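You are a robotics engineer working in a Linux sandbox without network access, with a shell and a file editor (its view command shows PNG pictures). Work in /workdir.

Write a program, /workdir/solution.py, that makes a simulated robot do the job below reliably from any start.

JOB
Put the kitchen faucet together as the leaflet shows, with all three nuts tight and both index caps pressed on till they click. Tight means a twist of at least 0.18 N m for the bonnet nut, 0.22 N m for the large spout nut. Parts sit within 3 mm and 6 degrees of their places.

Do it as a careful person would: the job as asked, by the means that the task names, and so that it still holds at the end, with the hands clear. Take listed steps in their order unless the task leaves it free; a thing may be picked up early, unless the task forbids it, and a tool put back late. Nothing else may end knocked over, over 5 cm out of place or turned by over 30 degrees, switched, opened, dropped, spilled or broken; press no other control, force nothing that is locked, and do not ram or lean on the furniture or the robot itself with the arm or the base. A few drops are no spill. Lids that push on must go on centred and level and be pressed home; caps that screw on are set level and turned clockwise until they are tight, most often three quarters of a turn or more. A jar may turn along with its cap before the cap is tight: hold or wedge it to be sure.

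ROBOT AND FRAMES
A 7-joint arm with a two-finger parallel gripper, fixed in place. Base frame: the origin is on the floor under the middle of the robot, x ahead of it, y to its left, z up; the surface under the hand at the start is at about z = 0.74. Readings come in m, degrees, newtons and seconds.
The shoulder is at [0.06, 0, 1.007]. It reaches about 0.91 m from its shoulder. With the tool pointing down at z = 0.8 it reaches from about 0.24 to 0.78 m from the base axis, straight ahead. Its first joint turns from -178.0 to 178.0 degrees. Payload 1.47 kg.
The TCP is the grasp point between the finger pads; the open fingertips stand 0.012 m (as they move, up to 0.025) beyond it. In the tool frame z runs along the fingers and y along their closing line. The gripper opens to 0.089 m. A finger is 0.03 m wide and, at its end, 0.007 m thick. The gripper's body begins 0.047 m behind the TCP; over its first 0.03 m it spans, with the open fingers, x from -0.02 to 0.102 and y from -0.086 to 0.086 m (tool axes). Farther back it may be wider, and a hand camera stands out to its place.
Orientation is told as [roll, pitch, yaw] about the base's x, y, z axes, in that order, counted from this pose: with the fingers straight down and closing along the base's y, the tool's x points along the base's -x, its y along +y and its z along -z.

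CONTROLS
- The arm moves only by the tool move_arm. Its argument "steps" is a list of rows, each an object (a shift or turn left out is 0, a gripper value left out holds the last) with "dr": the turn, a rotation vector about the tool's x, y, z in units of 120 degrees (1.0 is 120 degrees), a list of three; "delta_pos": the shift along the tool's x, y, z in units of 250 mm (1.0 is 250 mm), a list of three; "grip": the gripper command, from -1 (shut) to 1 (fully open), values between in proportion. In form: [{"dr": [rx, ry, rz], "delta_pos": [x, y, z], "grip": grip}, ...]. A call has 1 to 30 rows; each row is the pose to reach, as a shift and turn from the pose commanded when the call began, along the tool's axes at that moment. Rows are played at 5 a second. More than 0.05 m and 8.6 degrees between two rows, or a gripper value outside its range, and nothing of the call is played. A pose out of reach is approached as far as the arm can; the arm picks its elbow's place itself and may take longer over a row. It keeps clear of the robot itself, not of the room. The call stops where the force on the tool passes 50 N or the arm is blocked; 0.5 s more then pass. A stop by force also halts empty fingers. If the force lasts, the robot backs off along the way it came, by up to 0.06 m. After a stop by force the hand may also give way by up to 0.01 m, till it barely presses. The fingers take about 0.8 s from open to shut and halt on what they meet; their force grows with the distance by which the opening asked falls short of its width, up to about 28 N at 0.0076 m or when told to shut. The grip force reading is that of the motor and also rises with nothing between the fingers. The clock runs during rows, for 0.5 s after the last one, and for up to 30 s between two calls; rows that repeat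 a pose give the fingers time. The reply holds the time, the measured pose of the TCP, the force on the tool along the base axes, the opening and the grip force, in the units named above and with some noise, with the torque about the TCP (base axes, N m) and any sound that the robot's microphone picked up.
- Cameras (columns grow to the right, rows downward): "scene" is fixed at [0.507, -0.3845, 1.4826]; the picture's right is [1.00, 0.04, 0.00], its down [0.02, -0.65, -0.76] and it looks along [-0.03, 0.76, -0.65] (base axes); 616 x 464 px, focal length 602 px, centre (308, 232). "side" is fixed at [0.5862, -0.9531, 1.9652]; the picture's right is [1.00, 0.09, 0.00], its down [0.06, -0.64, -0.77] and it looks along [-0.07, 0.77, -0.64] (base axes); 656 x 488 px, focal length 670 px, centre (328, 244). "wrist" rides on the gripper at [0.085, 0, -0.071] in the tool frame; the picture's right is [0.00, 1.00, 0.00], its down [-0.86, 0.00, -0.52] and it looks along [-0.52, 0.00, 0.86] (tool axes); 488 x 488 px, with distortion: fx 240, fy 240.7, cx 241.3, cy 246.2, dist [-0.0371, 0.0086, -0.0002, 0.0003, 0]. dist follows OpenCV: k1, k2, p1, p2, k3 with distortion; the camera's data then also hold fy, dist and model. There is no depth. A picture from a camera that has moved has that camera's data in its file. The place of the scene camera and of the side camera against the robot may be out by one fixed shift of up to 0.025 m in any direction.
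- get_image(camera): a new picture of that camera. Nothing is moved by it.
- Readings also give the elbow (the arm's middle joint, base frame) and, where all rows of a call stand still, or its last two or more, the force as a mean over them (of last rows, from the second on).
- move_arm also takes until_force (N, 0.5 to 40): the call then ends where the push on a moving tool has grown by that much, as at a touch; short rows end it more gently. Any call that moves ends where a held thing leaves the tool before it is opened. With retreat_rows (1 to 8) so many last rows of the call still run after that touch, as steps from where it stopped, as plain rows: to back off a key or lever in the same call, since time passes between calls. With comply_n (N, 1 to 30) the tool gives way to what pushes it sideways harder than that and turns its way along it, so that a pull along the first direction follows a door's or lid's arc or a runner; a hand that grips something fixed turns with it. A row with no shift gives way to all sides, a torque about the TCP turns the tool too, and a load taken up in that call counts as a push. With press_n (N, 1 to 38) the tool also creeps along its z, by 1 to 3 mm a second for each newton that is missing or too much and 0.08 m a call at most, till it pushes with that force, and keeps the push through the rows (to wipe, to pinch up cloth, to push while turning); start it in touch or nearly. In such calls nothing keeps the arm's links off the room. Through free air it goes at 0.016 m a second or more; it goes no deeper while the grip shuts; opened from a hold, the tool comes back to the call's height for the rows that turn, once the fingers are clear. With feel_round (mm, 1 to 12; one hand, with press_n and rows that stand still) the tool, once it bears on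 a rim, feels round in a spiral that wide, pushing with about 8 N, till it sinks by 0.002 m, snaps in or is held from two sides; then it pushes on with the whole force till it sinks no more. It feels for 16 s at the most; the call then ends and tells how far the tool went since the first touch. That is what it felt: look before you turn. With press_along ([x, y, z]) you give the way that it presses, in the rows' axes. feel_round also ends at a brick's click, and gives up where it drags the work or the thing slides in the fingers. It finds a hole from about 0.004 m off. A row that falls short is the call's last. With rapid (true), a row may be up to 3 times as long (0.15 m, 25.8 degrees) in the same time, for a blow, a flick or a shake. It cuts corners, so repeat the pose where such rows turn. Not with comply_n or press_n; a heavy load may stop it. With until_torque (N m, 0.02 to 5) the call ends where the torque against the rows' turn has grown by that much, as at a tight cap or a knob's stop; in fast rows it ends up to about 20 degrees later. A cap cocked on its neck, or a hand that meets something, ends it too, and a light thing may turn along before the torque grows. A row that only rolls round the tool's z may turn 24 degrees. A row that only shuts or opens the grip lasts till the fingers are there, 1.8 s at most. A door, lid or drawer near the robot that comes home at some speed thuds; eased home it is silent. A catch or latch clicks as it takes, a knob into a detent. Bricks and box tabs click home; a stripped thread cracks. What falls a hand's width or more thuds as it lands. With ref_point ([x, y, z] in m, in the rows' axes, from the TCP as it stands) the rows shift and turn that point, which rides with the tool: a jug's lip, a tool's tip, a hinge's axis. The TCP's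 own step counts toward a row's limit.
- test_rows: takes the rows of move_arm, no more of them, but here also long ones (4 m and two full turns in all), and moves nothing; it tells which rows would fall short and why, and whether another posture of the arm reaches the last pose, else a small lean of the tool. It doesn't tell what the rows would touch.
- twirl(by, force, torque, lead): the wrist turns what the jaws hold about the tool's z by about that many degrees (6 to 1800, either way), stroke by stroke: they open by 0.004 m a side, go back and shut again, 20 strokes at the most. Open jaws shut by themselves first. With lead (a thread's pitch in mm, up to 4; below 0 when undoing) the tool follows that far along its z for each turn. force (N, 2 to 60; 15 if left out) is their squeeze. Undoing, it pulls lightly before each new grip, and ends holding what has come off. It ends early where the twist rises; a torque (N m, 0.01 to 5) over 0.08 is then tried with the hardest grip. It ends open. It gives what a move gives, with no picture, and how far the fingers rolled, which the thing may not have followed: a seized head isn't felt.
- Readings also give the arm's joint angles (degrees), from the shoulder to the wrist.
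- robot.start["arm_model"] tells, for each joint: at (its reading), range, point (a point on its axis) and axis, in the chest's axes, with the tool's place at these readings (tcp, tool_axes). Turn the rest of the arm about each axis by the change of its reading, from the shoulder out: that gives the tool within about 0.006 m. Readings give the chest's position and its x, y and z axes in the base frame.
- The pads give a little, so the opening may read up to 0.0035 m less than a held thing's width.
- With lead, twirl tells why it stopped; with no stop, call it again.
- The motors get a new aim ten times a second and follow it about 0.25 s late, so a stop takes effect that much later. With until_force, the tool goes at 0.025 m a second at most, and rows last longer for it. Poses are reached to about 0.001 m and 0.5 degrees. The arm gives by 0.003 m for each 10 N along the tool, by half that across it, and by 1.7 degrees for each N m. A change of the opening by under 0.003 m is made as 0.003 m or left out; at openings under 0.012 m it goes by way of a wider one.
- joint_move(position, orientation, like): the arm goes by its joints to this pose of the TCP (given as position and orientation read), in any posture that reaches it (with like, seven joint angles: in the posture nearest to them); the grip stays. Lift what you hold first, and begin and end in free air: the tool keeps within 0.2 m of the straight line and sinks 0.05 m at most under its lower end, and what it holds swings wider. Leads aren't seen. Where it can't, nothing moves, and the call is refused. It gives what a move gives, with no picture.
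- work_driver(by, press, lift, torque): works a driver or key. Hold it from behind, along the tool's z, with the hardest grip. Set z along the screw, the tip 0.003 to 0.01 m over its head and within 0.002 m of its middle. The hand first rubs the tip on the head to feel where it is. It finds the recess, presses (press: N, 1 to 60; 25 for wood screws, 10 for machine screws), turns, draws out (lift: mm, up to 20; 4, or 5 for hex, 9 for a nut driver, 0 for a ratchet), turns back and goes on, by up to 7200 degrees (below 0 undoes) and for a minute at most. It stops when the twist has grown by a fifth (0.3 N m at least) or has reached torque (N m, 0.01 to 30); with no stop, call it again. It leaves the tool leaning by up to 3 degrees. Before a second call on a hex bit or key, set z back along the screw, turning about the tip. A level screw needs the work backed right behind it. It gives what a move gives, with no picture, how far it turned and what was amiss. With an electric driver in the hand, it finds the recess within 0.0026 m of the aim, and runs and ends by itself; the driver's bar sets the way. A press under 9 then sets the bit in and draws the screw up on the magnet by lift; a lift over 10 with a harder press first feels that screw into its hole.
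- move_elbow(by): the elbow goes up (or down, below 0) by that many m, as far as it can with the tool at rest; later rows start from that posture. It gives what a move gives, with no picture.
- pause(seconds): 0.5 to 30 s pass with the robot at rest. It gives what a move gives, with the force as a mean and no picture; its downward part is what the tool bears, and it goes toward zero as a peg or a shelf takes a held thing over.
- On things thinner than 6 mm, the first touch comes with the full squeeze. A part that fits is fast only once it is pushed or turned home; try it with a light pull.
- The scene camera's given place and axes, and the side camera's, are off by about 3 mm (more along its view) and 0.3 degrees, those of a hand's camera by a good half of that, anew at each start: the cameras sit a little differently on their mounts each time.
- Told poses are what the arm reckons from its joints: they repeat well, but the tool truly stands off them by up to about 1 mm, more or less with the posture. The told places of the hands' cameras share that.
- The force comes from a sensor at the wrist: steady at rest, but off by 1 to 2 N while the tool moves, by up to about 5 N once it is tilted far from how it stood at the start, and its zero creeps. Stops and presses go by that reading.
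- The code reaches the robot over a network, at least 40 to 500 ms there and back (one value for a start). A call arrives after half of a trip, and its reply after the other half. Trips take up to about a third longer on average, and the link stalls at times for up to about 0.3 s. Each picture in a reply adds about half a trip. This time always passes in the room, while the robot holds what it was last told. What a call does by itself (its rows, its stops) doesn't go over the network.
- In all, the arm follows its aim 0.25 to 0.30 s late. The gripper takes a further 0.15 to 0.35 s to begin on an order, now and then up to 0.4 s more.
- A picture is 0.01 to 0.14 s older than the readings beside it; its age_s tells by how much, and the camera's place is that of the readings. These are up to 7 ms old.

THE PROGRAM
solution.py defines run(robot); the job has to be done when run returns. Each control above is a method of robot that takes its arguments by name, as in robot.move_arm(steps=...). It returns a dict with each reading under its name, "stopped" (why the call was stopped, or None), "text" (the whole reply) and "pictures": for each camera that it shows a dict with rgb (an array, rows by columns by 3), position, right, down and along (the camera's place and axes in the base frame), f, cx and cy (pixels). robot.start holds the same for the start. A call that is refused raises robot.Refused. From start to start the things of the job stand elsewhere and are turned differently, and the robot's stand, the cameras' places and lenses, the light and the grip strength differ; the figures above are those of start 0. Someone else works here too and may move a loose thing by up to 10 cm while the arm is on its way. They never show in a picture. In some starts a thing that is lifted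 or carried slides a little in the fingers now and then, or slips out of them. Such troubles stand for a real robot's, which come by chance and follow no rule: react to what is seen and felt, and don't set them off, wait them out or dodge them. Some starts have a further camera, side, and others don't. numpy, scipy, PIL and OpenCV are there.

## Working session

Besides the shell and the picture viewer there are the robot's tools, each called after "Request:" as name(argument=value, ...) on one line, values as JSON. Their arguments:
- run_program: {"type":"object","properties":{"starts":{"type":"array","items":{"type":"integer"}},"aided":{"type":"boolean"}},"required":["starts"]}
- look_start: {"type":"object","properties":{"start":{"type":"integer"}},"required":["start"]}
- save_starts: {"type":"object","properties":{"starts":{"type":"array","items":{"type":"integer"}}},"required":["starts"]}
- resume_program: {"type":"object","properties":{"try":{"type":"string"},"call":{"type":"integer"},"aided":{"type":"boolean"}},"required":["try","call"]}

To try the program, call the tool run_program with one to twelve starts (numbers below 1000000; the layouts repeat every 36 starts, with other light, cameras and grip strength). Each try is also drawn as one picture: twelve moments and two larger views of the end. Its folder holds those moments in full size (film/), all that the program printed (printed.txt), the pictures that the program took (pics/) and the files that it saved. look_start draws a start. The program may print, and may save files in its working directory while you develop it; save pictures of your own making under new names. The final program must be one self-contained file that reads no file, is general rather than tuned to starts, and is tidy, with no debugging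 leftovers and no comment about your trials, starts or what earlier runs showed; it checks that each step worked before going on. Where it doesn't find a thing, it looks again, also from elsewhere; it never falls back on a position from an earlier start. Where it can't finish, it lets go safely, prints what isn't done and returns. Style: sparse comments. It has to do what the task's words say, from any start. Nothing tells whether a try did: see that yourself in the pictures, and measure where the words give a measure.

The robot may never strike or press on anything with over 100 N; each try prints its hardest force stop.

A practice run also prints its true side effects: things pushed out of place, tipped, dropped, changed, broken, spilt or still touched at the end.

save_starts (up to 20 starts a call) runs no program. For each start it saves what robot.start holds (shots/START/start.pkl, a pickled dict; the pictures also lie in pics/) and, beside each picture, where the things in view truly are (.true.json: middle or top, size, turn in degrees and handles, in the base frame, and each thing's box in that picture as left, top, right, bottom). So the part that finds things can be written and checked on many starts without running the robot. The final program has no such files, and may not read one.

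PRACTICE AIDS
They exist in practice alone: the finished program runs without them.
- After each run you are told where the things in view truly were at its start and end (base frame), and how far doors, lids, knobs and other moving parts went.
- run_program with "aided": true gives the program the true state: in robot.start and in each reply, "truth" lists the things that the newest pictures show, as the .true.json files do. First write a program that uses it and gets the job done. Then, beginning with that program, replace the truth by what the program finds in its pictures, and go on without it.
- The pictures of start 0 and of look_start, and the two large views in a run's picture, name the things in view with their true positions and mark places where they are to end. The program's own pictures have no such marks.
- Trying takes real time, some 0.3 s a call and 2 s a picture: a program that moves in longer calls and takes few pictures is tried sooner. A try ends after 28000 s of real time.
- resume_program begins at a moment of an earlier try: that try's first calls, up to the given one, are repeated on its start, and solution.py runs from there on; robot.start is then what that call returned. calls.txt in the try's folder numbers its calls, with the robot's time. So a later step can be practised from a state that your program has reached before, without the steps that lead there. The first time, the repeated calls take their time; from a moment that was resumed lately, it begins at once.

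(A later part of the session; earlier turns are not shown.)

```bash
cd /workdir && cat src/f_bench.py
```

```text
# ---------------------------------------------------------------- what lies where

UPRIGHT, LYING, INVERTED = WAYS = range(3)


class Part:
    def __init__(self, shape, frame, score=0.0):
        self.shape, self.frame, self.score = shape, frame, score
        self.port, self.turned, self.sure = None, 0.0, False

    @property
    def loose(self):
        return self.port is None and self.shape is not SPOUT

    @property
    def spot(self):
        return self.frame.out(UP * self.shape.band_level)

    @property
    def way(self):
        return int(np.searchsorted([35, 145], lean(self.frame.axis)))

    @property
    def lying(self):
        return self.way == LYING


def rest_frames(shape, tilt, point, level):
    """The frames in which a part can touch a surface at that tilt, with its coloured band over the point."""
    turns = spin(UP, np.arange(0, 360 if tilt % 180 else 60 if shape.hexagon else 1, 15)) @ spin([0, 1, 0], tilt)
    return [Frame(np.r_[point[:2] - R[:2, 2] * shape.band_level, level + shape.drop(R)], R) for R in turns]


class Bench:
    CELL = 0.0025

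    def __init__(self, deck, views):
        self.spout = Part(SPOUT, None)
        self.fixtures, self.parts = {DECK: deck}, [self.spout]
        self.fallen, self.blocked, self.inspected = set(), [], []
        self.ticks = np.arange(-0.5, 0.5, self.CELL), np.arange(-0.3, 0.28, self.CELL)
        bare = self.cells(0)[30:90:3, 80:320:3].reshape(-1, 3)
        wood = np.log(np.concatenate([view.at(view.image, view.pixels(bare[view.sees(bare)])) for view in views]) + 8)
        self.wood = np.median(wood, axis=0)
        self.wood_tint = np.median(wood[:, :2] - wood[:, 1:], axis=0)

    @property
    def deck(self):
        return self.fixtures[DECK]

    @property
    def level(self):
        return self.deck.p[2] - DECK.height

    def port(self, name):
        return self.deck.out([DECK.ports[name][0], 0, 0])

    def cells(self, height):
        x, y = np.meshgrid(*self.ticks)
        return self.deck.out(np.stack([x, y, np.full_like(x, height - DECK.height)], -1))

    def solids(self, without=()):
        things = [(shape, frame) for shape, frame in self.fixtures.items()]
        things += [(part.shape, part.frame) for part in self.parts if part not in without and part.frame]
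        return [solid for shape, frame in things for solid in shape.solids(frame)]

    def tall_solids(self):
        return self.solids([part for part in self.parts if part.loose])

    def tints(self, pixels):
        """How well pixels match each colour of part, with the table as the white balance."""
        log = np.log(pixels + 8)
        red = log[..., 0] - log[..., 1] - self.wood_tint[0] + 0.28
        yellow = log[..., 1] - log[..., 2] - self.wood_tint[1] + 0.36
        light = log[..., 1] - self.wood[1]
        plain = np.clip((0.46 - np.abs(red + yellow)) / 0.15, 0, 1) * (np.abs(red - yellow) < 0.25)
        return {'red': np.clip((red - yellow - 0.2) / 0.2, 0, 1), 'blue': np.clip((-red - yellow - 0.08) / 0.18, 0, 1),
                'metal': plain, 'white': plain * np.clip(1 + (light + 0.3) / 0.5, 0, 1),
                'black': np.maximum(plain, light < -1.1) * np.clip(-light / 0.3, 0, 1)}

    def unhidden(self, view, point=None, part=None):
        """The view without the pixels in which something large may hide the table, or anything a part near a point."""
        view, solids = copy.copy(view), self.tall_solids()
        if point is not None:
            sight = np.linspace(point, view.camera.p, 30)
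            solids = [solid for solid in self.solids([part]) if solid.distance(sight).argmin()]
        view.clear = view.clear.copy()
        for solid in solids:
            view.hide(solid.rims(0.002))
        return view

    def shows(self, part, views):
        """Whether enough of a part is in sight to judge it."""
        return any(view.sees(part.frame.out(part.shape.rims[:, :3])).mean() > 0.45 for view in views)

    def sweep(self, shape, views, height, yaws):
        """Frames at which a flat outline best matches the edges at that height, over the whole table."""
        cells, field, seen = self.cells(height), 0, 0
        for view in views:
            pixels = view.pixels(cells).astype('f4')
            image = cv2.remap(view.image, pixels[..., 0], pixels[..., 1], cv2.INTER_LINEAR)
            slant = ((cv2.Sobel(image, -1, 1, 0) + 1j * cv2.Sobel(image, -1, 0, 1)) ** 2).sum(-1) / 64
            mask = cv2.erode(view.at(self.unhidden(view).clear, pixels), np.ones((3, 3)))
            field, seen = field + mask * slant / (np.abs(slant) + 150), seen + mask
        field = field / np.maximum(seen, 2)
        layers = [cv2.GaussianBlur(layer.astype('f4'), (0, 0), 0.8) for layer in (field.real, field.imag)]
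        edges, found = shape.outline(UP), []
        half = int(np.linalg.norm(edges[:, :2], axis=1).max() / self.CELL) + 2
        for yaw in yaws:
            turn = spin(UP, yaw)
            columns, rows = np.rint(edges[:, :3] @ turn.T / self.CELL + half).astype(int).T[:2]
            kernel = np.zeros((2 * half + 1, 2 * half + 1), complex)
            kernel[rows, columns] = -np.exp(2j * np.radians(heading(edges[:, 3:] @ turn.T)))
            score = sum(cv2.filter2D(layer, -1, weights.astype('f4'), borderType=cv2.BORDER_CONSTANT)
                        for layer, weights in zip(layers, (kernel.real, kernel.imag)))
            cell = np.unravel_index(score.argmax(), score.shape)
            found.append((score[cell], Frame(cells[cell], self.deck.R @ turn)))
        return [frame for _, frame in sorted(found, key=lambda pair: -pair[0])[:4]]

    def find_fixtures(self, views):
        """Finds the leaflet, the two wooden blocks and the spout; returns whether all were there."""
        known, self.fixtures = self.fixtures, {DECK: self.deck}
        footprint = Block(2 * LEAFLET.half_width, 0.185, 0)
        guesses = {LEAFLET: lambda: [frame @ Frame([0, -0.0925, 0]) for frame in self.sweep(footprint, views, 0, range(-24, 25))],
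                   RACK: lambda: self.sweep(RACK, views, 2 * RACK.half[2], range(0, 180, 5)),
                   SPOUT_STAND: lambda: self.sweep(SPOUT_STAND, views, 2 * SPOUT_STAND.half[2], range(0, 180, 5))}
        for shape, guess in guesses.items():
            fits = [refine(shape, frame, views, freedoms(0.005, 0.005, yaw=3), (5, 3, 2)) for frame in guess()]
            best = max(fits, key=lambda frame: agreement(shape, frame, views)[0])
            if agreement(shape, best, views)[0] > 0.5:
                self.fixtures[shape] = best
        self.fixtures = {**known, **self.fixtures}
        return len(self.fixtures) == 4

    def find_spout(self, views):
        """Looks for the spout in its stand and, if it got away, in the middle port; returns whether it was found."""
        holes = [(self.fixtures[SPOUT_STAND].p, None)] + [(self.port('middle') + UP * SPOUT_SEAT, 'middle')] * (SPOUT in self.fallen)
        turns = [(Frame(hole, spin(UP, yaw) @ spin([1, 0, 0], 1.7)), port) for hole, port in holes for yaw in np.arange(0, 360, 2.5)]
        frame, port = max(turns, key=lambda turn: agreement(SPOUT, turn[0], views)[0])
        frame = refine(SPOUT, frame, views, freedoms(0.0003, 0.0003, 0, 0.3, 0.3, 2))
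        if agreement(SPOUT, frame, views)[0] > 0.45:
            self.spout.frame, self.spout.port = frame, port
        return self.spout.frame is not None

    def spots(self, views, least=0.22):
        """Places on the table that have a part's colour in most of the views."""
        layers = [(view, self.tints(view.image)) for view in views]
        spots = []
        for height in (0.008, 0.02, 0.031):
            cells = self.cells(height)
            sums, seen = dict.fromkeys(('red', 'blue', 'metal'), 0), 0
            for view, tints in layers:
                pixels = view.pixels(cells)
                open_ = view.at(view.clear, pixels)
                seen = seen + open_
                for colour in sums:
                    sums[colour] = sums[colour] + open_ * view.at(tints[colour], pixels)
            for colour, total in sums.items():
                share, size = (total / np.maximum(seen, 1)).astype('f4'), 3.6 if colour == 'metal' else 1.8
                peaks = cv2.GaussianBlur(share, (0, 0), size) - cv2.GaussianBlur(share, (0, 0), 12)
                spots += [(peaks[row, column], colour, cells[row, column])
                          for row, column in np.argwhere((peaks == maximum_filter(peaks, 9)) & (peaks > least))]
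        kept, fixed = [], self.solids(self.parts)
        for _, colour, point in sorted(spots, key=lambda spot: -spot[0]):
            bare = all(solid.distance(np.r_[point[:2], self.level + 0.001]) > 0.003 for solid in fixed)
            near = 0.2 < np.linalg.norm((point - SHOULDER)[:2]) < 0.89
            if bare and near and all(np.linalg.norm((point - other)[:2]) > 0.016 or colour != shade for shade, other in kept):
                kept.append((colour, point))
        return kept

    def likeness(self, shape, frame, views):
        """How well both the outline and the colour of a part match, from 0 to 1."""
        matches = [[0.4]]
        for view in views:
            points = frame.out(shape.skin(frame.into(view.camera.p), frame.R[2]))
            matches.append(self.tints(view.at(view.image, view.pixels(points[view.sees(points)])))[shape.colour])
        return agreement(shape, frame, views)[0] * min(np.concatenate(matches).mean() / 0.75, 1)

    def reading(self, shape, frames, views, spread=0.009):
        """The part as it best matches the pictures near any of the frames, without leaving its surface."""
        frame = search(shape, frames, views, spread, 0.0018)
        turns = shape.hexagon or 5 < lean(frame.axis) < 175
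        if turns:
            frame = search(shape, [frame.turned(spin(UP, yaw), frame.p) for yaw in range(-9, 10, 3)], views, 0.002, 0.001)
        frame = refine(shape, frame, views, freedoms(0.004, 0.004, yaw=8 * turns))
        return Part(shape, frame, self.likeness(shape, frame, views))

    def best_reading(self, shapes, point, views, ways=WAYS):
        """The likeliest way for one of the shapes to rest near a point."""
        found = [self.reading(shape, rest_frames(shape, (0, shape.side_lean, 180)[way], point, self.level), views)
                 for shape, way in itertools.product(shapes, ways) if way != INVERTED or shape in self.fallen]
        return max(found, key=lambda part: part.score * (1 if part.way == UPRIGHT else 0.85))

    def close_reading(self, shape, point, views):
        """From close views, also tells which end of a part is which and whether it leans on something."""
        def fit(tilt):
            return self.reading(shape, rest_frames(shape, tilt, point, self.level), views).frame

        def worth(frame, trust):
            frame = refine(shape, frame, views, freedoms(0.002, 0.002, 0.0015, yaw=3), (2, 1.5))
            return trust * support(shape, frame, views) + 25 * hollowness(shape, frame, views)

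        lying = fit(shape.side_lean)
        reversed_ = self.reading(shape, [lying.turned(spin(UP, 180), lying.p)], views, 0.0036).frame
        rivals = [(fit(0), 1.05), (fit(180), 1), (lying, 1), (reversed_, 1)]
        rivals += [(refine(shape, fit(tilt), views, freedoms(0.004, 0.004, 0.003, 6, 6, 6), (4, 3, 2, 1.5)), 0.8)
                   for tilt in (20, 45, 65, 100, 115, 135, 160)]
        frame = max(rivals, key=lambda rival: worth(*rival))[0]
        return Part(shape, frame, self.likeness(shape, frame, views))

    def has_room(self, part):
        return all(np.linalg.norm(part.frame.p - other.frame.p) > 0.8 * (part.shape.radius + other.shape.radius)
                   for other in self.parts if other.loose)

    def missing(self):
        """The kinds of the parts that are neither fitted nor known to lie somewhere."""
        shapes = [shape for shape, _ in STEPS]
        for part in self.parts:
            shapes.remove(part.shape)
        return shapes

    def find_parts(self, views):
        """Lists the loose parts anew; returns the doubtful readings, the least inspected and likeliest first."""
        former = [Part(part.shape, part.frame, 0.4) for part in self.parts if part.loose and part.frame]
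        self.parts = [part for part in self.parts if not part.loose]
        views, kinds = [self.unhidden(view) for view in views], self.missing()
        spots = self.spots(views)
        for ways in (UPRIGHT, INVERTED), WAYS:
            readings = []
            for colour, point in spots:
                facing = sorted((view for view in views if view.sees(point)), key=lambda view: np.linalg.norm(view.camera.p - point))
                alike = [shape for shape in dict.fromkeys(kinds) if shape.hue == colour]
                if alike and all(np.linalg.norm((point - part.frame.p)[:2]) > part.shape.radius + 0.006 for part in self.parts if part.loose):
                    readings.append(self.best_reading(alike, point, facing[:3], ways))
            readings.sort(key=lambda part: -part.score)
            for part in readings:
                if part.score > 0.58 and part.shape in self.missing() and self.has_room(part):
                    part.sure = part.way == UPRIGHT and part.shape not in self.fallen
                    self.parts.append(part)
            kinds = self.missing()
        doubtful = [part for part in readings + former if part.score > 0.12 and self.has_room(part)]
        return sorted(doubtful, key=lambda part: sum(np.linalg.norm(part.spot - spot) < 0.02 for spot in self.inspected) - part.score)
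```

```bash
cd /workdir && cat src/g_plan.py
```

```text
# ---------------------------------------------------------------- choosing grasps

class Fit:
    """How a part is held and where it goes.

    hold and lowest: heights over its lower end of the gripped spot and of the lowest the fingers may come;
    entry and seat: heights of its lower end over the port's top; probe: the opening for pressing on its top.
    """

    def __init__(self, width, hold, lowest, entry, seat, push, probe=None):
        self.width, self.hold, self.lowest = width, hold, lowest
        self.entry, self.seat, self.push, self.probe = entry, seat, push, probe


CARTRIDGE_FIT = Fit(0.008, hold=0.055, lowest=0.038, entry=0.0, seat=-0.024, push=26, probe=0.0)
CAP_FIT = Fit(0.019, hold=0.008, lowest=0.002, entry=0.050, seat=0.040, push=8, probe=0.0)
FITS = {HOT_CARTRIDGE: CARTRIDGE_FIT, COLD_CARTRIDGE: CARTRIDGE_FIT, HOT_CAP: CAP_FIT, COLD_CAP: CAP_FIT,
        BUSHING: Fit(0.0335, hold=0.0275, lowest=0.0232, entry=0.0, seat=-0.022, push=16, probe=0.019),
        BONNET_NUT: Fit(0.037, hold=0.012, lowest=0.0025, entry=0.050, seat=-0.004, push=8),
        LARGE_NUT: Fit(0.045, hold=0.011, lowest=0.0025, entry=0.010, seat=-0.004, push=8),
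        KNOB: Fit(0.046, hold=0.012, lowest=0.0025, entry=0.050, seat=0.015, push=10, probe=0.02)}
STEPS = [(HOT_CARTRIDGE, 'hot'), (COLD_CARTRIDGE, 'cold'), (BUSHING, 'middle'), (BONNET_NUT, 'hot'),
         (BONNET_NUT, 'cold'), (LARGE_NUT, 'middle'), (KNOB, 'hot'), (KNOB, 'cold'), (HOT_CAP, 'hot'),
         (COLD_CAP, 'cold'), (SPOUT, 'middle')]
CRUISE, SPOUT_SEAT, SPOUT_HOLD = 0.08, 0.013, 0.085


@functools.lru_cache(None)
def pad_spot(*limits, aside=0.0):
    """The best spot on the pad (across, from the tip) for a point; each limit is a tilt and the room under the point."""
    across, depth = np.meshgrid(np.arange(-0.012, 0.0121, 0.0005), np.arange(0.0025, 0.0161, 0.0005))
    worth = np.minimum(depth, 0.015 - np.abs(across)) + 0.1 * (depth - np.abs(across))
    worth[across * aside < aside ** 2 - 1e-9] = -1
    for tilt, room in limits:
        sin, cos = np.sin(np.radians(tilt)), np.cos(np.radians(tilt))
        worth[0.015 * abs(sin) + across * sin + depth * cos > room + 1e-6] = -1
    best = worth.argmax()
    return (across.flat[best], depth.flat[best]) if worth.flat[best] > 0 else None


def holding(point, azimuth, tilt, width, spot):
    """The hand pose that has the point at that spot between the pads."""
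    return pose_of(point - hand_axes(azimuth, tilt) @ [spot[0], 0, tip_reach(width) - spot[1]], azimuth, tilt)


def slant(axis, azimuth):
    """The tilt of a hand at that azimuth whose fingers point down along the axis."""
    return np.degrees(np.arctan2(-axis @ spin(UP, azimuth)[:, 0], axis[2]))


def upright_tilt(in_hand):
    """The tilt of the hand at which a held part stands upright."""
    return np.degrees(np.arctan2(in_hand.axis[0], -in_hand.axis[2]))


def strain(poses):
    """The cost of a wrist that is swung far round or an arm that is nearly straight."""
    poses = np.atleast_2d(poses)
    swing = np.abs(poses[:, 3] - heading(poses[:, :3] - SHOULDER))
    return swing / 200 + np.maximum(swing - 130, 0) / 60 + np.maximum(elbow_and_wrist(poses)[2] - 0.632, 0) * 60


def gripped(tool, frame):
    """A part's frame in the hand, once the fingers have centred it and laid its axis along the pads."""
    seen = tool.inverse() @ frame
    if abs(seen.axis[1]) > 0.7:
        return Frame(seen.p * [1, 0, 1], seen.R)
    level = Rotation.align_vectors([unit(seen.axis * [1, 0, 1])], [seen.axis])[0].as_matrix()
    return Frame(seen.p * [1, 0, 1], level @ seen.R)


def load_of(shape, in_hand):
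    balls = shape.balls()
    return np.c_[in_hand.out(balls[:, :3]), balls[:, 3]]


def squeeze(gap):
    """The cost of a narrow gap."""
    return np.interp(gap, (-0.003, 0.001, 0.002, 0.004, 0.007, 0.012), (14, 5, 2.7, 1.3, 0.45, 0))


def way_out(space, pose, rise):
    """The clearer way up from a pose, straight or back along the fingers: its gap and its end."""
    fingers, rise = tool_at(pose).axis, max(rise, 0.02)
    back = fingers * [1, 1, 0] / max(-fingers[2], 0.4)
    ends = [moved(pose, (UP - back * share) * rise) for share in (0, 0.4, 1)]
    gaps = [min(space.least(pose, end), space.clearance(end)[0] - 0.002) - 0.0005 * k for k, end in enumerate(ends)]
    return max(gaps), ends[int(np.argmax(gaps))]


class Aim:
    """What a grasp is for: to seat a part on a port, to set it down at a slant, or to move it by its two ends."""

    def __init__(self, part, port=None, slant=0.0, endwise=False):
        self.part, self.port, self.slant, self.endwise = part, port, slant, endwise
        shape = part.shape
        self.least = self.most = self.width = FITS[shape].width
        if endwise:
            self.least = shape.height
            self.most = self.width = np.ptp(part.frame.out(shape.rims[:, :3]) @ unit(part.frame.axis * [1, 1, 0]))
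        elif shape.hexagon:
            self.most = 2 * shape.radius
            self.width = self.most if part.lying else self.least
        elif shape is BUSHING and part.way == INVERTED:
            self.least = self.most = self.width = 2 * shape.radii[0]


def aims_for(part, port):
    """What may be done with a part, the most useful first. A squat part left at a slant topples the rest of the way."""
    side = part.shape.side_lean
    if part.way == UPRIGHT:
        return [Aim(part, port)] * bool(port) + [Aim(part)]
    if part.way == INVERTED:
        return [Aim(part, slant=share * (180 - side)) for share in (1, 0.85, 0.73, 0)]
    return [Aim(part, slant=slant) for slant in ((0, 31, side) if side == 90 else (0, side))] + [Aim(part, endwise=True)]


class Grasp:
    def __init__(self, aim, pose, above, opening, final_tilt, gap, cost):
        self.aim, self.pose, self.above, self.opening = aim, pose, above, opening
        self.final_tilt, self.gap, self.cost = final_tilt, gap, cost


class Planner:
    def __init__(self, bench):
        self.bench = bench

    def space(self, width, without=(), load=None, floor=0.0):
        """Free space with a floor at some height over the table."""
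        column = Solid(Frame(SHOULDER - 0.15 * UP), 0.1, 0.2)
        return Space(self.bench.solids(without) + [column], width, load, self.bench.level + floor)

    def space_at(self, port, width, without=()):
        """Free space without the port itself and what sits on it."""
        space = self.space(width, [part for part in self.bench.parts if part.port == port] + list(without))
        space.solids = [solid for solid in space.solids if solid.distance(self.bench.port(port)) > 0.003]
        return space

    def port_pose(self, part, in_hand, port):
        """The hand pose that seats a held part upright on a port, and its cost; None if there is none."""
        fit, tilt = FITS[part.shape], upright_tilt(in_hand)
        middle = self.bench.port(port) + UP * (fit.seat + part.shape.height / 2)
        poses = np.array([pose_of(middle - hand_axes(azimuth, tilt) @ in_hand.p, azimuth, tilt)
                          for azimuth in heading(middle - SHOULDER) + np.arange(-130, 131, 10)])
        space = self.space_at(port, fit.width + 0.02, [part])
        gaps = np.min([space.clearance(moved(poses, UP * lift)) for lift in (0, fit.entry - fit.seat + 0.015, 0.075)], axis=0)
        costs = np.where(gaps > 0.005, strain(poses) + np.maximum(0.02 - gaps, 0) * 50, np.inf)
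        return (poses[costs.argmin()], costs.min()) if np.isfinite(costs.min()) else None

    def resting_place(self, part, in_hand, tilt, width):
        """The hand pose that sets a held part down on a clear bit of the table, and its cost; None if there is none."""
        bench = self.bench
        ends = [bench.deck.into(frame.p)[0] for frame in bench.fixtures.values()]
        spots = bench.deck.out([(x, y, -DECK.height) for x in np.arange(min(ends), max(ends), 0.025) for y in (-0.11, -0.135, -0.16)])
        space = self.space(min(width + 0.024, OPEN), [part])
        room = np.min([solid.distance(spots) for solid in space.solids], axis=0)
        costs = 3 - np.minimum(room, 0.08) * 30 + np.abs(np.linalg.norm((spots - SHOULDER)[:, :2], axis=1) - 0.5) * 2
        R = hand_axes(0, tilt) @ in_hand.R
        poses, totals = [], []
        for k, swing in itertools.product(np.argsort(costs)[:8], range(-120, 121, 20)):
            azimuth = heading(spots[k] - SHOULDER) + swing
            poses.append(pose_of(spots[k] + UP * part.shape.drop(R) - hand_axes(azimuth, tilt) @ in_hand.p, azimuth, tilt))
            foot = abs(wrap(swing + heading(-R[:, 2])))
            totals.append(costs[k] + abs(swing) / 300 + (abs(R[2, 2]) < 0.6) * abs(foot - 70) / 40)
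        poses = np.array(poses)
        gaps = np.minimum(space.clearance(poses), space.clearance(moved(poses, UP * CRUISE)))
        totals = np.where(gaps > 0.012, totals, np.inf)
        return (poses[totals.argmin()], totals.min()) if np.isfinite(totals.min()) else None

    def options(self, aim, fine):
        """Hand poses on a part that serve the aim, each with the hand's tilt at the end and a cost."""
        part, shape, fit = aim.part, aim.part.shape, FITS[aim.part.shape]
        flip = -1 if part.way == INVERTED else 1
        axis, hold = flip * part.frame.axis, 0 if aim.endwise else fit.hold - shape.height / 2
        point = part.frame.p + axis * hold
        if part.lying:
            azimuths = [(heading(axis) + a + 90 * aim.endwise + skew, abs(skew) / 15)
                        for a in (0, 180) for skew in ((0, -8, 8) if fine else (0,))]
        elif shape.hexagon:
            azimuths = [(part.frame.yaw + a + skew, abs(skew) / 25)
                        for a in range(30, 390, 60) for skew in (range(-20, 21, 5) if fine else (0,))]
        else:
            azimuths = [(self.bench.deck.yaw + a, 0) for a in range(0, 360, (10, 4, 2)[fine])]
        tilts = {-42, -34, -25, -15, -6, 0, 10, 20, 30, 38, 45, 53, 61}.union(((), range(-10, 55, 5), range(-10, 55, 2))[fine])
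        asides = (0.0, 0.005, -0.005, 0.01, -0.01) if fine else (0.0,)
        under = shape.drop(part.frame.R) + hold * axis[2]
        at_rest = shape.drop(flip * spin([0, 1, 0], aim.slant)) + hold * np.cos(np.radians(aim.slant))
        beyond = fit.hold - fit.lowest if aim.port else 0.0165
        found = []
        for (azimuth, cost), tilt, aside, final_slant in itertools.product(azimuths, tilts, asides, {aim.slant, -aim.slant}):
            own = round(wrap(tilt - slant(axis, azimuth)))
            final = tilt if aim.endwise else wrap(own + final_slant)
            limits = [(tilt, round(under - 0.0025, 4))] + [(final, at_rest - 0.0025), (own, beyond)] * (not aim.endwise)
            spot = pad_spot(*limits, aside=aside) if -44 <= final <= 62 else None
            if spot and (aside == 0 or spot != pad_spot(*limits)):
                cost += (abs(tilt) + abs(final)) / 60 + 0.5 * (tilt < 0) + 60 * abs(aside) + abs(own) ** 3 / 4e5
                pose = holding(point, azimuth, tilt, aim.width, spot)
                found.append((pose, final, cost))
                if fine and shape is not BUSHING and part.way == UPRIGHT:
                    found.append((moved(pose, UP * 0.003), final, cost + 0.4))
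        return found

    def openings(self, aim, options, fine):
        """The free options, each with its cost, gap, hand pose, tilt at the end and opening, the best first.

        Off centre, one finger first slides the part away from whatever crowds it.
        """
        part, (poses, finals, costs) = aim.part, (np.array(column) for column in zip(*options))
        costs, found = costs + strain(poses), []
        shoves = (0.008, -0.008, 0.016, -0.016, 0.023, -0.023) if fine and (part.way != UPRIGHT or part.shape.height < 0.03) else ()
        ways = [(0.024, 0, 0), (0.011, 0, 0.3)] + [(0.011, aside, 0.9) for aside in shoves]
        for slack, aside, risk in ways + [(0.006, aside, risk + 0.8) for _, aside, risk in ways[1:] if fine]:
            opening = min(aim.width + slack + 2 * abs(aside), OPEN)
            trials = poses.copy()
            trials[:, :3] += hand_axes(poses[:, 3], poses[:, 4])[:, :, 1] * np.sign(aside) * (opening - aim.width - slack) / 2
            gaps = np.minimum(*(self.space(width, [part]).clearance(trials, 0.5) for width in (opening, aim.width)))
            for pose in self.bench.blocked:
                gaps -= 0.004 * (np.abs(trials - pose) < [0.006, 0.006, 0.006, 5, 5]).all(1)
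            found += [(costs[k] + risk, gaps[k], trials[k], finals[k], opening) for k in np.flatnonzero(gaps > -0.003)]
            best = np.argsort(costs - 400 * gaps)[:900]
            poses, finals, costs = poses[best], finals[best], costs[best]
        return sorted(found, key=lambda row: row[0] + squeeze(row[1]))[:400]

    def best_grasp(self, aim, fine):
        """The best free grasp with which the part can also be put where it is to go."""
        part, options, places, best = aim.part, self.options(aim, fine), {}, None
        for cost, gap, pose, final, opening in self.openings(aim, options, fine) if options else ():
            if best and cost + squeeze(gap) + min(found[1] for found in places.values() if found) >= best.cost:
                break
            in_hand = gripped(tool_at(pose), part.frame)
            if final not in places:
                places[final] = self.port_pose(part, in_hand, aim.port) if aim.port else self.resting_place(part, in_hand, final, aim.width)
            if places[final] is None:
                continue
            space = self.space(opening, [part])
            lowest = min(space.lowest(pose), part.frame.p[2] - part.shape.drop(part.frame.R))
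            way, above = way_out(space, pose, self.bench.level + CRUISE - lowest)
            carried = self.space(aim.width, [part], load_of(part.shape, in_hand), floor=-1)
            if way > -0.003 and carried.least(pose, above) > min(carried.clearance(pose)[0], way, 0.004) - 0.002:
                gap = min(gap, way + 0.002)
                if best is None or cost + squeeze(gap) + places[final][1] < best.cost:
                    best = Grasp(aim, pose, above, opening, final, gap, cost + squeeze(gap) + places[final][1])
        return best

    def grasp(self, part, port):
        """A grasp that takes the part to its port, or else sets it down better; None if there is none."""
        best = None
        for aim in aims_for(part, port):
            grasp = None
            for fine, needed in enumerate((1, 0.007, 0.001)):
                if grasp is None or grasp.gap < needed:
                    grasp = self.best_grasp(aim, fine) or grasp
            if grasp and (best is None or grasp.gap > best.gap + 0.0015):
                best = grasp
            if best and best.gap > 0.003:
                break
        return best

    def ease(self, part, port=None):
        grasp = self.grasp(part, port)
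        return grasp.gap if grasp else -0.005

    def with_parts(self, parts):
        bench = copy.copy(self.bench)
        bench.parts = parts
        return Planner(bench)

    def crowder(self, part, port):
        """A neighbour that had better be moved before the part is gripped, if there is one."""
        near = [other for other in self.bench.parts
                if other.loose and other is not part and np.linalg.norm(other.frame.p - part.frame.p) < 0.075]
        gap = self.ease(part, port) if near else np.inf
        if gap < 0.002 and self.with_parts([other for other in self.bench.parts if other not in near]).ease(part, port) > gap + 0.002:
            gains = [self.with_parts([each for each in self.bench.parts if each is not other]).ease(part, port) for other in near]
            return next((near[k] for k in np.argsort(gains)[::-1] if self.ease(near[k]) > gap + 0.001), None)

    def gets_shut_in(self, part):
        """Whether the steps before a part's own will leave it much harder to grip than it is now."""
        turn = max(k for k, (shape, _) in enumerate(STEPS) if shape is part.shape)
        later = [shape for shape, _ in STEPS[turn:]]
        future = [other for other in self.bench.parts if other.shape in later] + [self.seated(*step) for step in STEPS[:turn]]
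        then = self.with_parts(future).ease(part, STEPS[turn][1])
        return then < 0.004 and self.ease(part) > then + 0.002

    def seated(self, shape, port, yaw=0.0):
        part = Part(shape, Frame(self.bench.port(port) + UP * (FITS[shape].seat + shape.height / 2), spin(UP, yaw)))
        part.port = port
        return part

    def over_port(self, port, height, width, azimuths, spot, sweep=0):
        """The most upright hand pose on a port's axis that can also turn clockwise by the sweep."""
        point, space, best = self.bench.port(port) + UP * height, self.space_at(port, width), (np.inf, None)
        for tilt, azimuth in itertools.product((0, 8, 15, 22, 30, 40), azimuths):
            poses = np.array([holding(point, azimuth - turn, tilt, width, spot(tilt)) for turn in range(0, sweep + 1, 15)])
            cost = tilt / 10 + 2 * strain(poses).max()
            if cost < best[0]:
                gap = space.clearance(np.r_[poses, moved(poses, UP * 0.06)]).min()
                if gap > 0.004 and cost + squeeze(gap) < best[0]:
                    best = cost + squeeze(gap), poses[0]
        if best[1] is None:
            raise Failed(f'the {port} port is out of reach')
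        return best[1]

    def spout_hold(self, spout, seated):
        """The tool's place on the riser, in the spout's frame, that is free both where the spout is and where it goes."""
        others, itself, best = self.space(0.05, [spout]), Space(SPOUT.solids(spout.frame), 0.05), (np.inf, None)
        for tilt, azimuth in itertools.product(range(35, 81, 5), range(0, 360, 10)):
            axes = hand_axes(azimuth, tilt)
            hold = Frame(UP * SPOUT_HOLD - axes[:, 2] * (tip_reach(0.02) - 0.017), axes)
            poses = [pose_near(frame @ hold) for frame in (spout.frame, seated)]
            backs = [moved(pose, -0.075 * tool_at(pose).axis) for pose in poses]
            stations = np.array(poses + backs + [moved(pose, UP * 0.06) for pose in poses])
            gap = others.clearance(stations).min()
            if gap > 0.004:
                gap = min(gap, itself.least(poses[0], backs[0]))
                cost = abs(tilt - 60) / 40 + squeeze(gap) + strain(stations).max()
                if gap > 0.004 and cost < best[0]:
                    best = cost, hold
        if best[1] is None:
            raise Failed('the spout cannot be gripped')
        return best[1]
```

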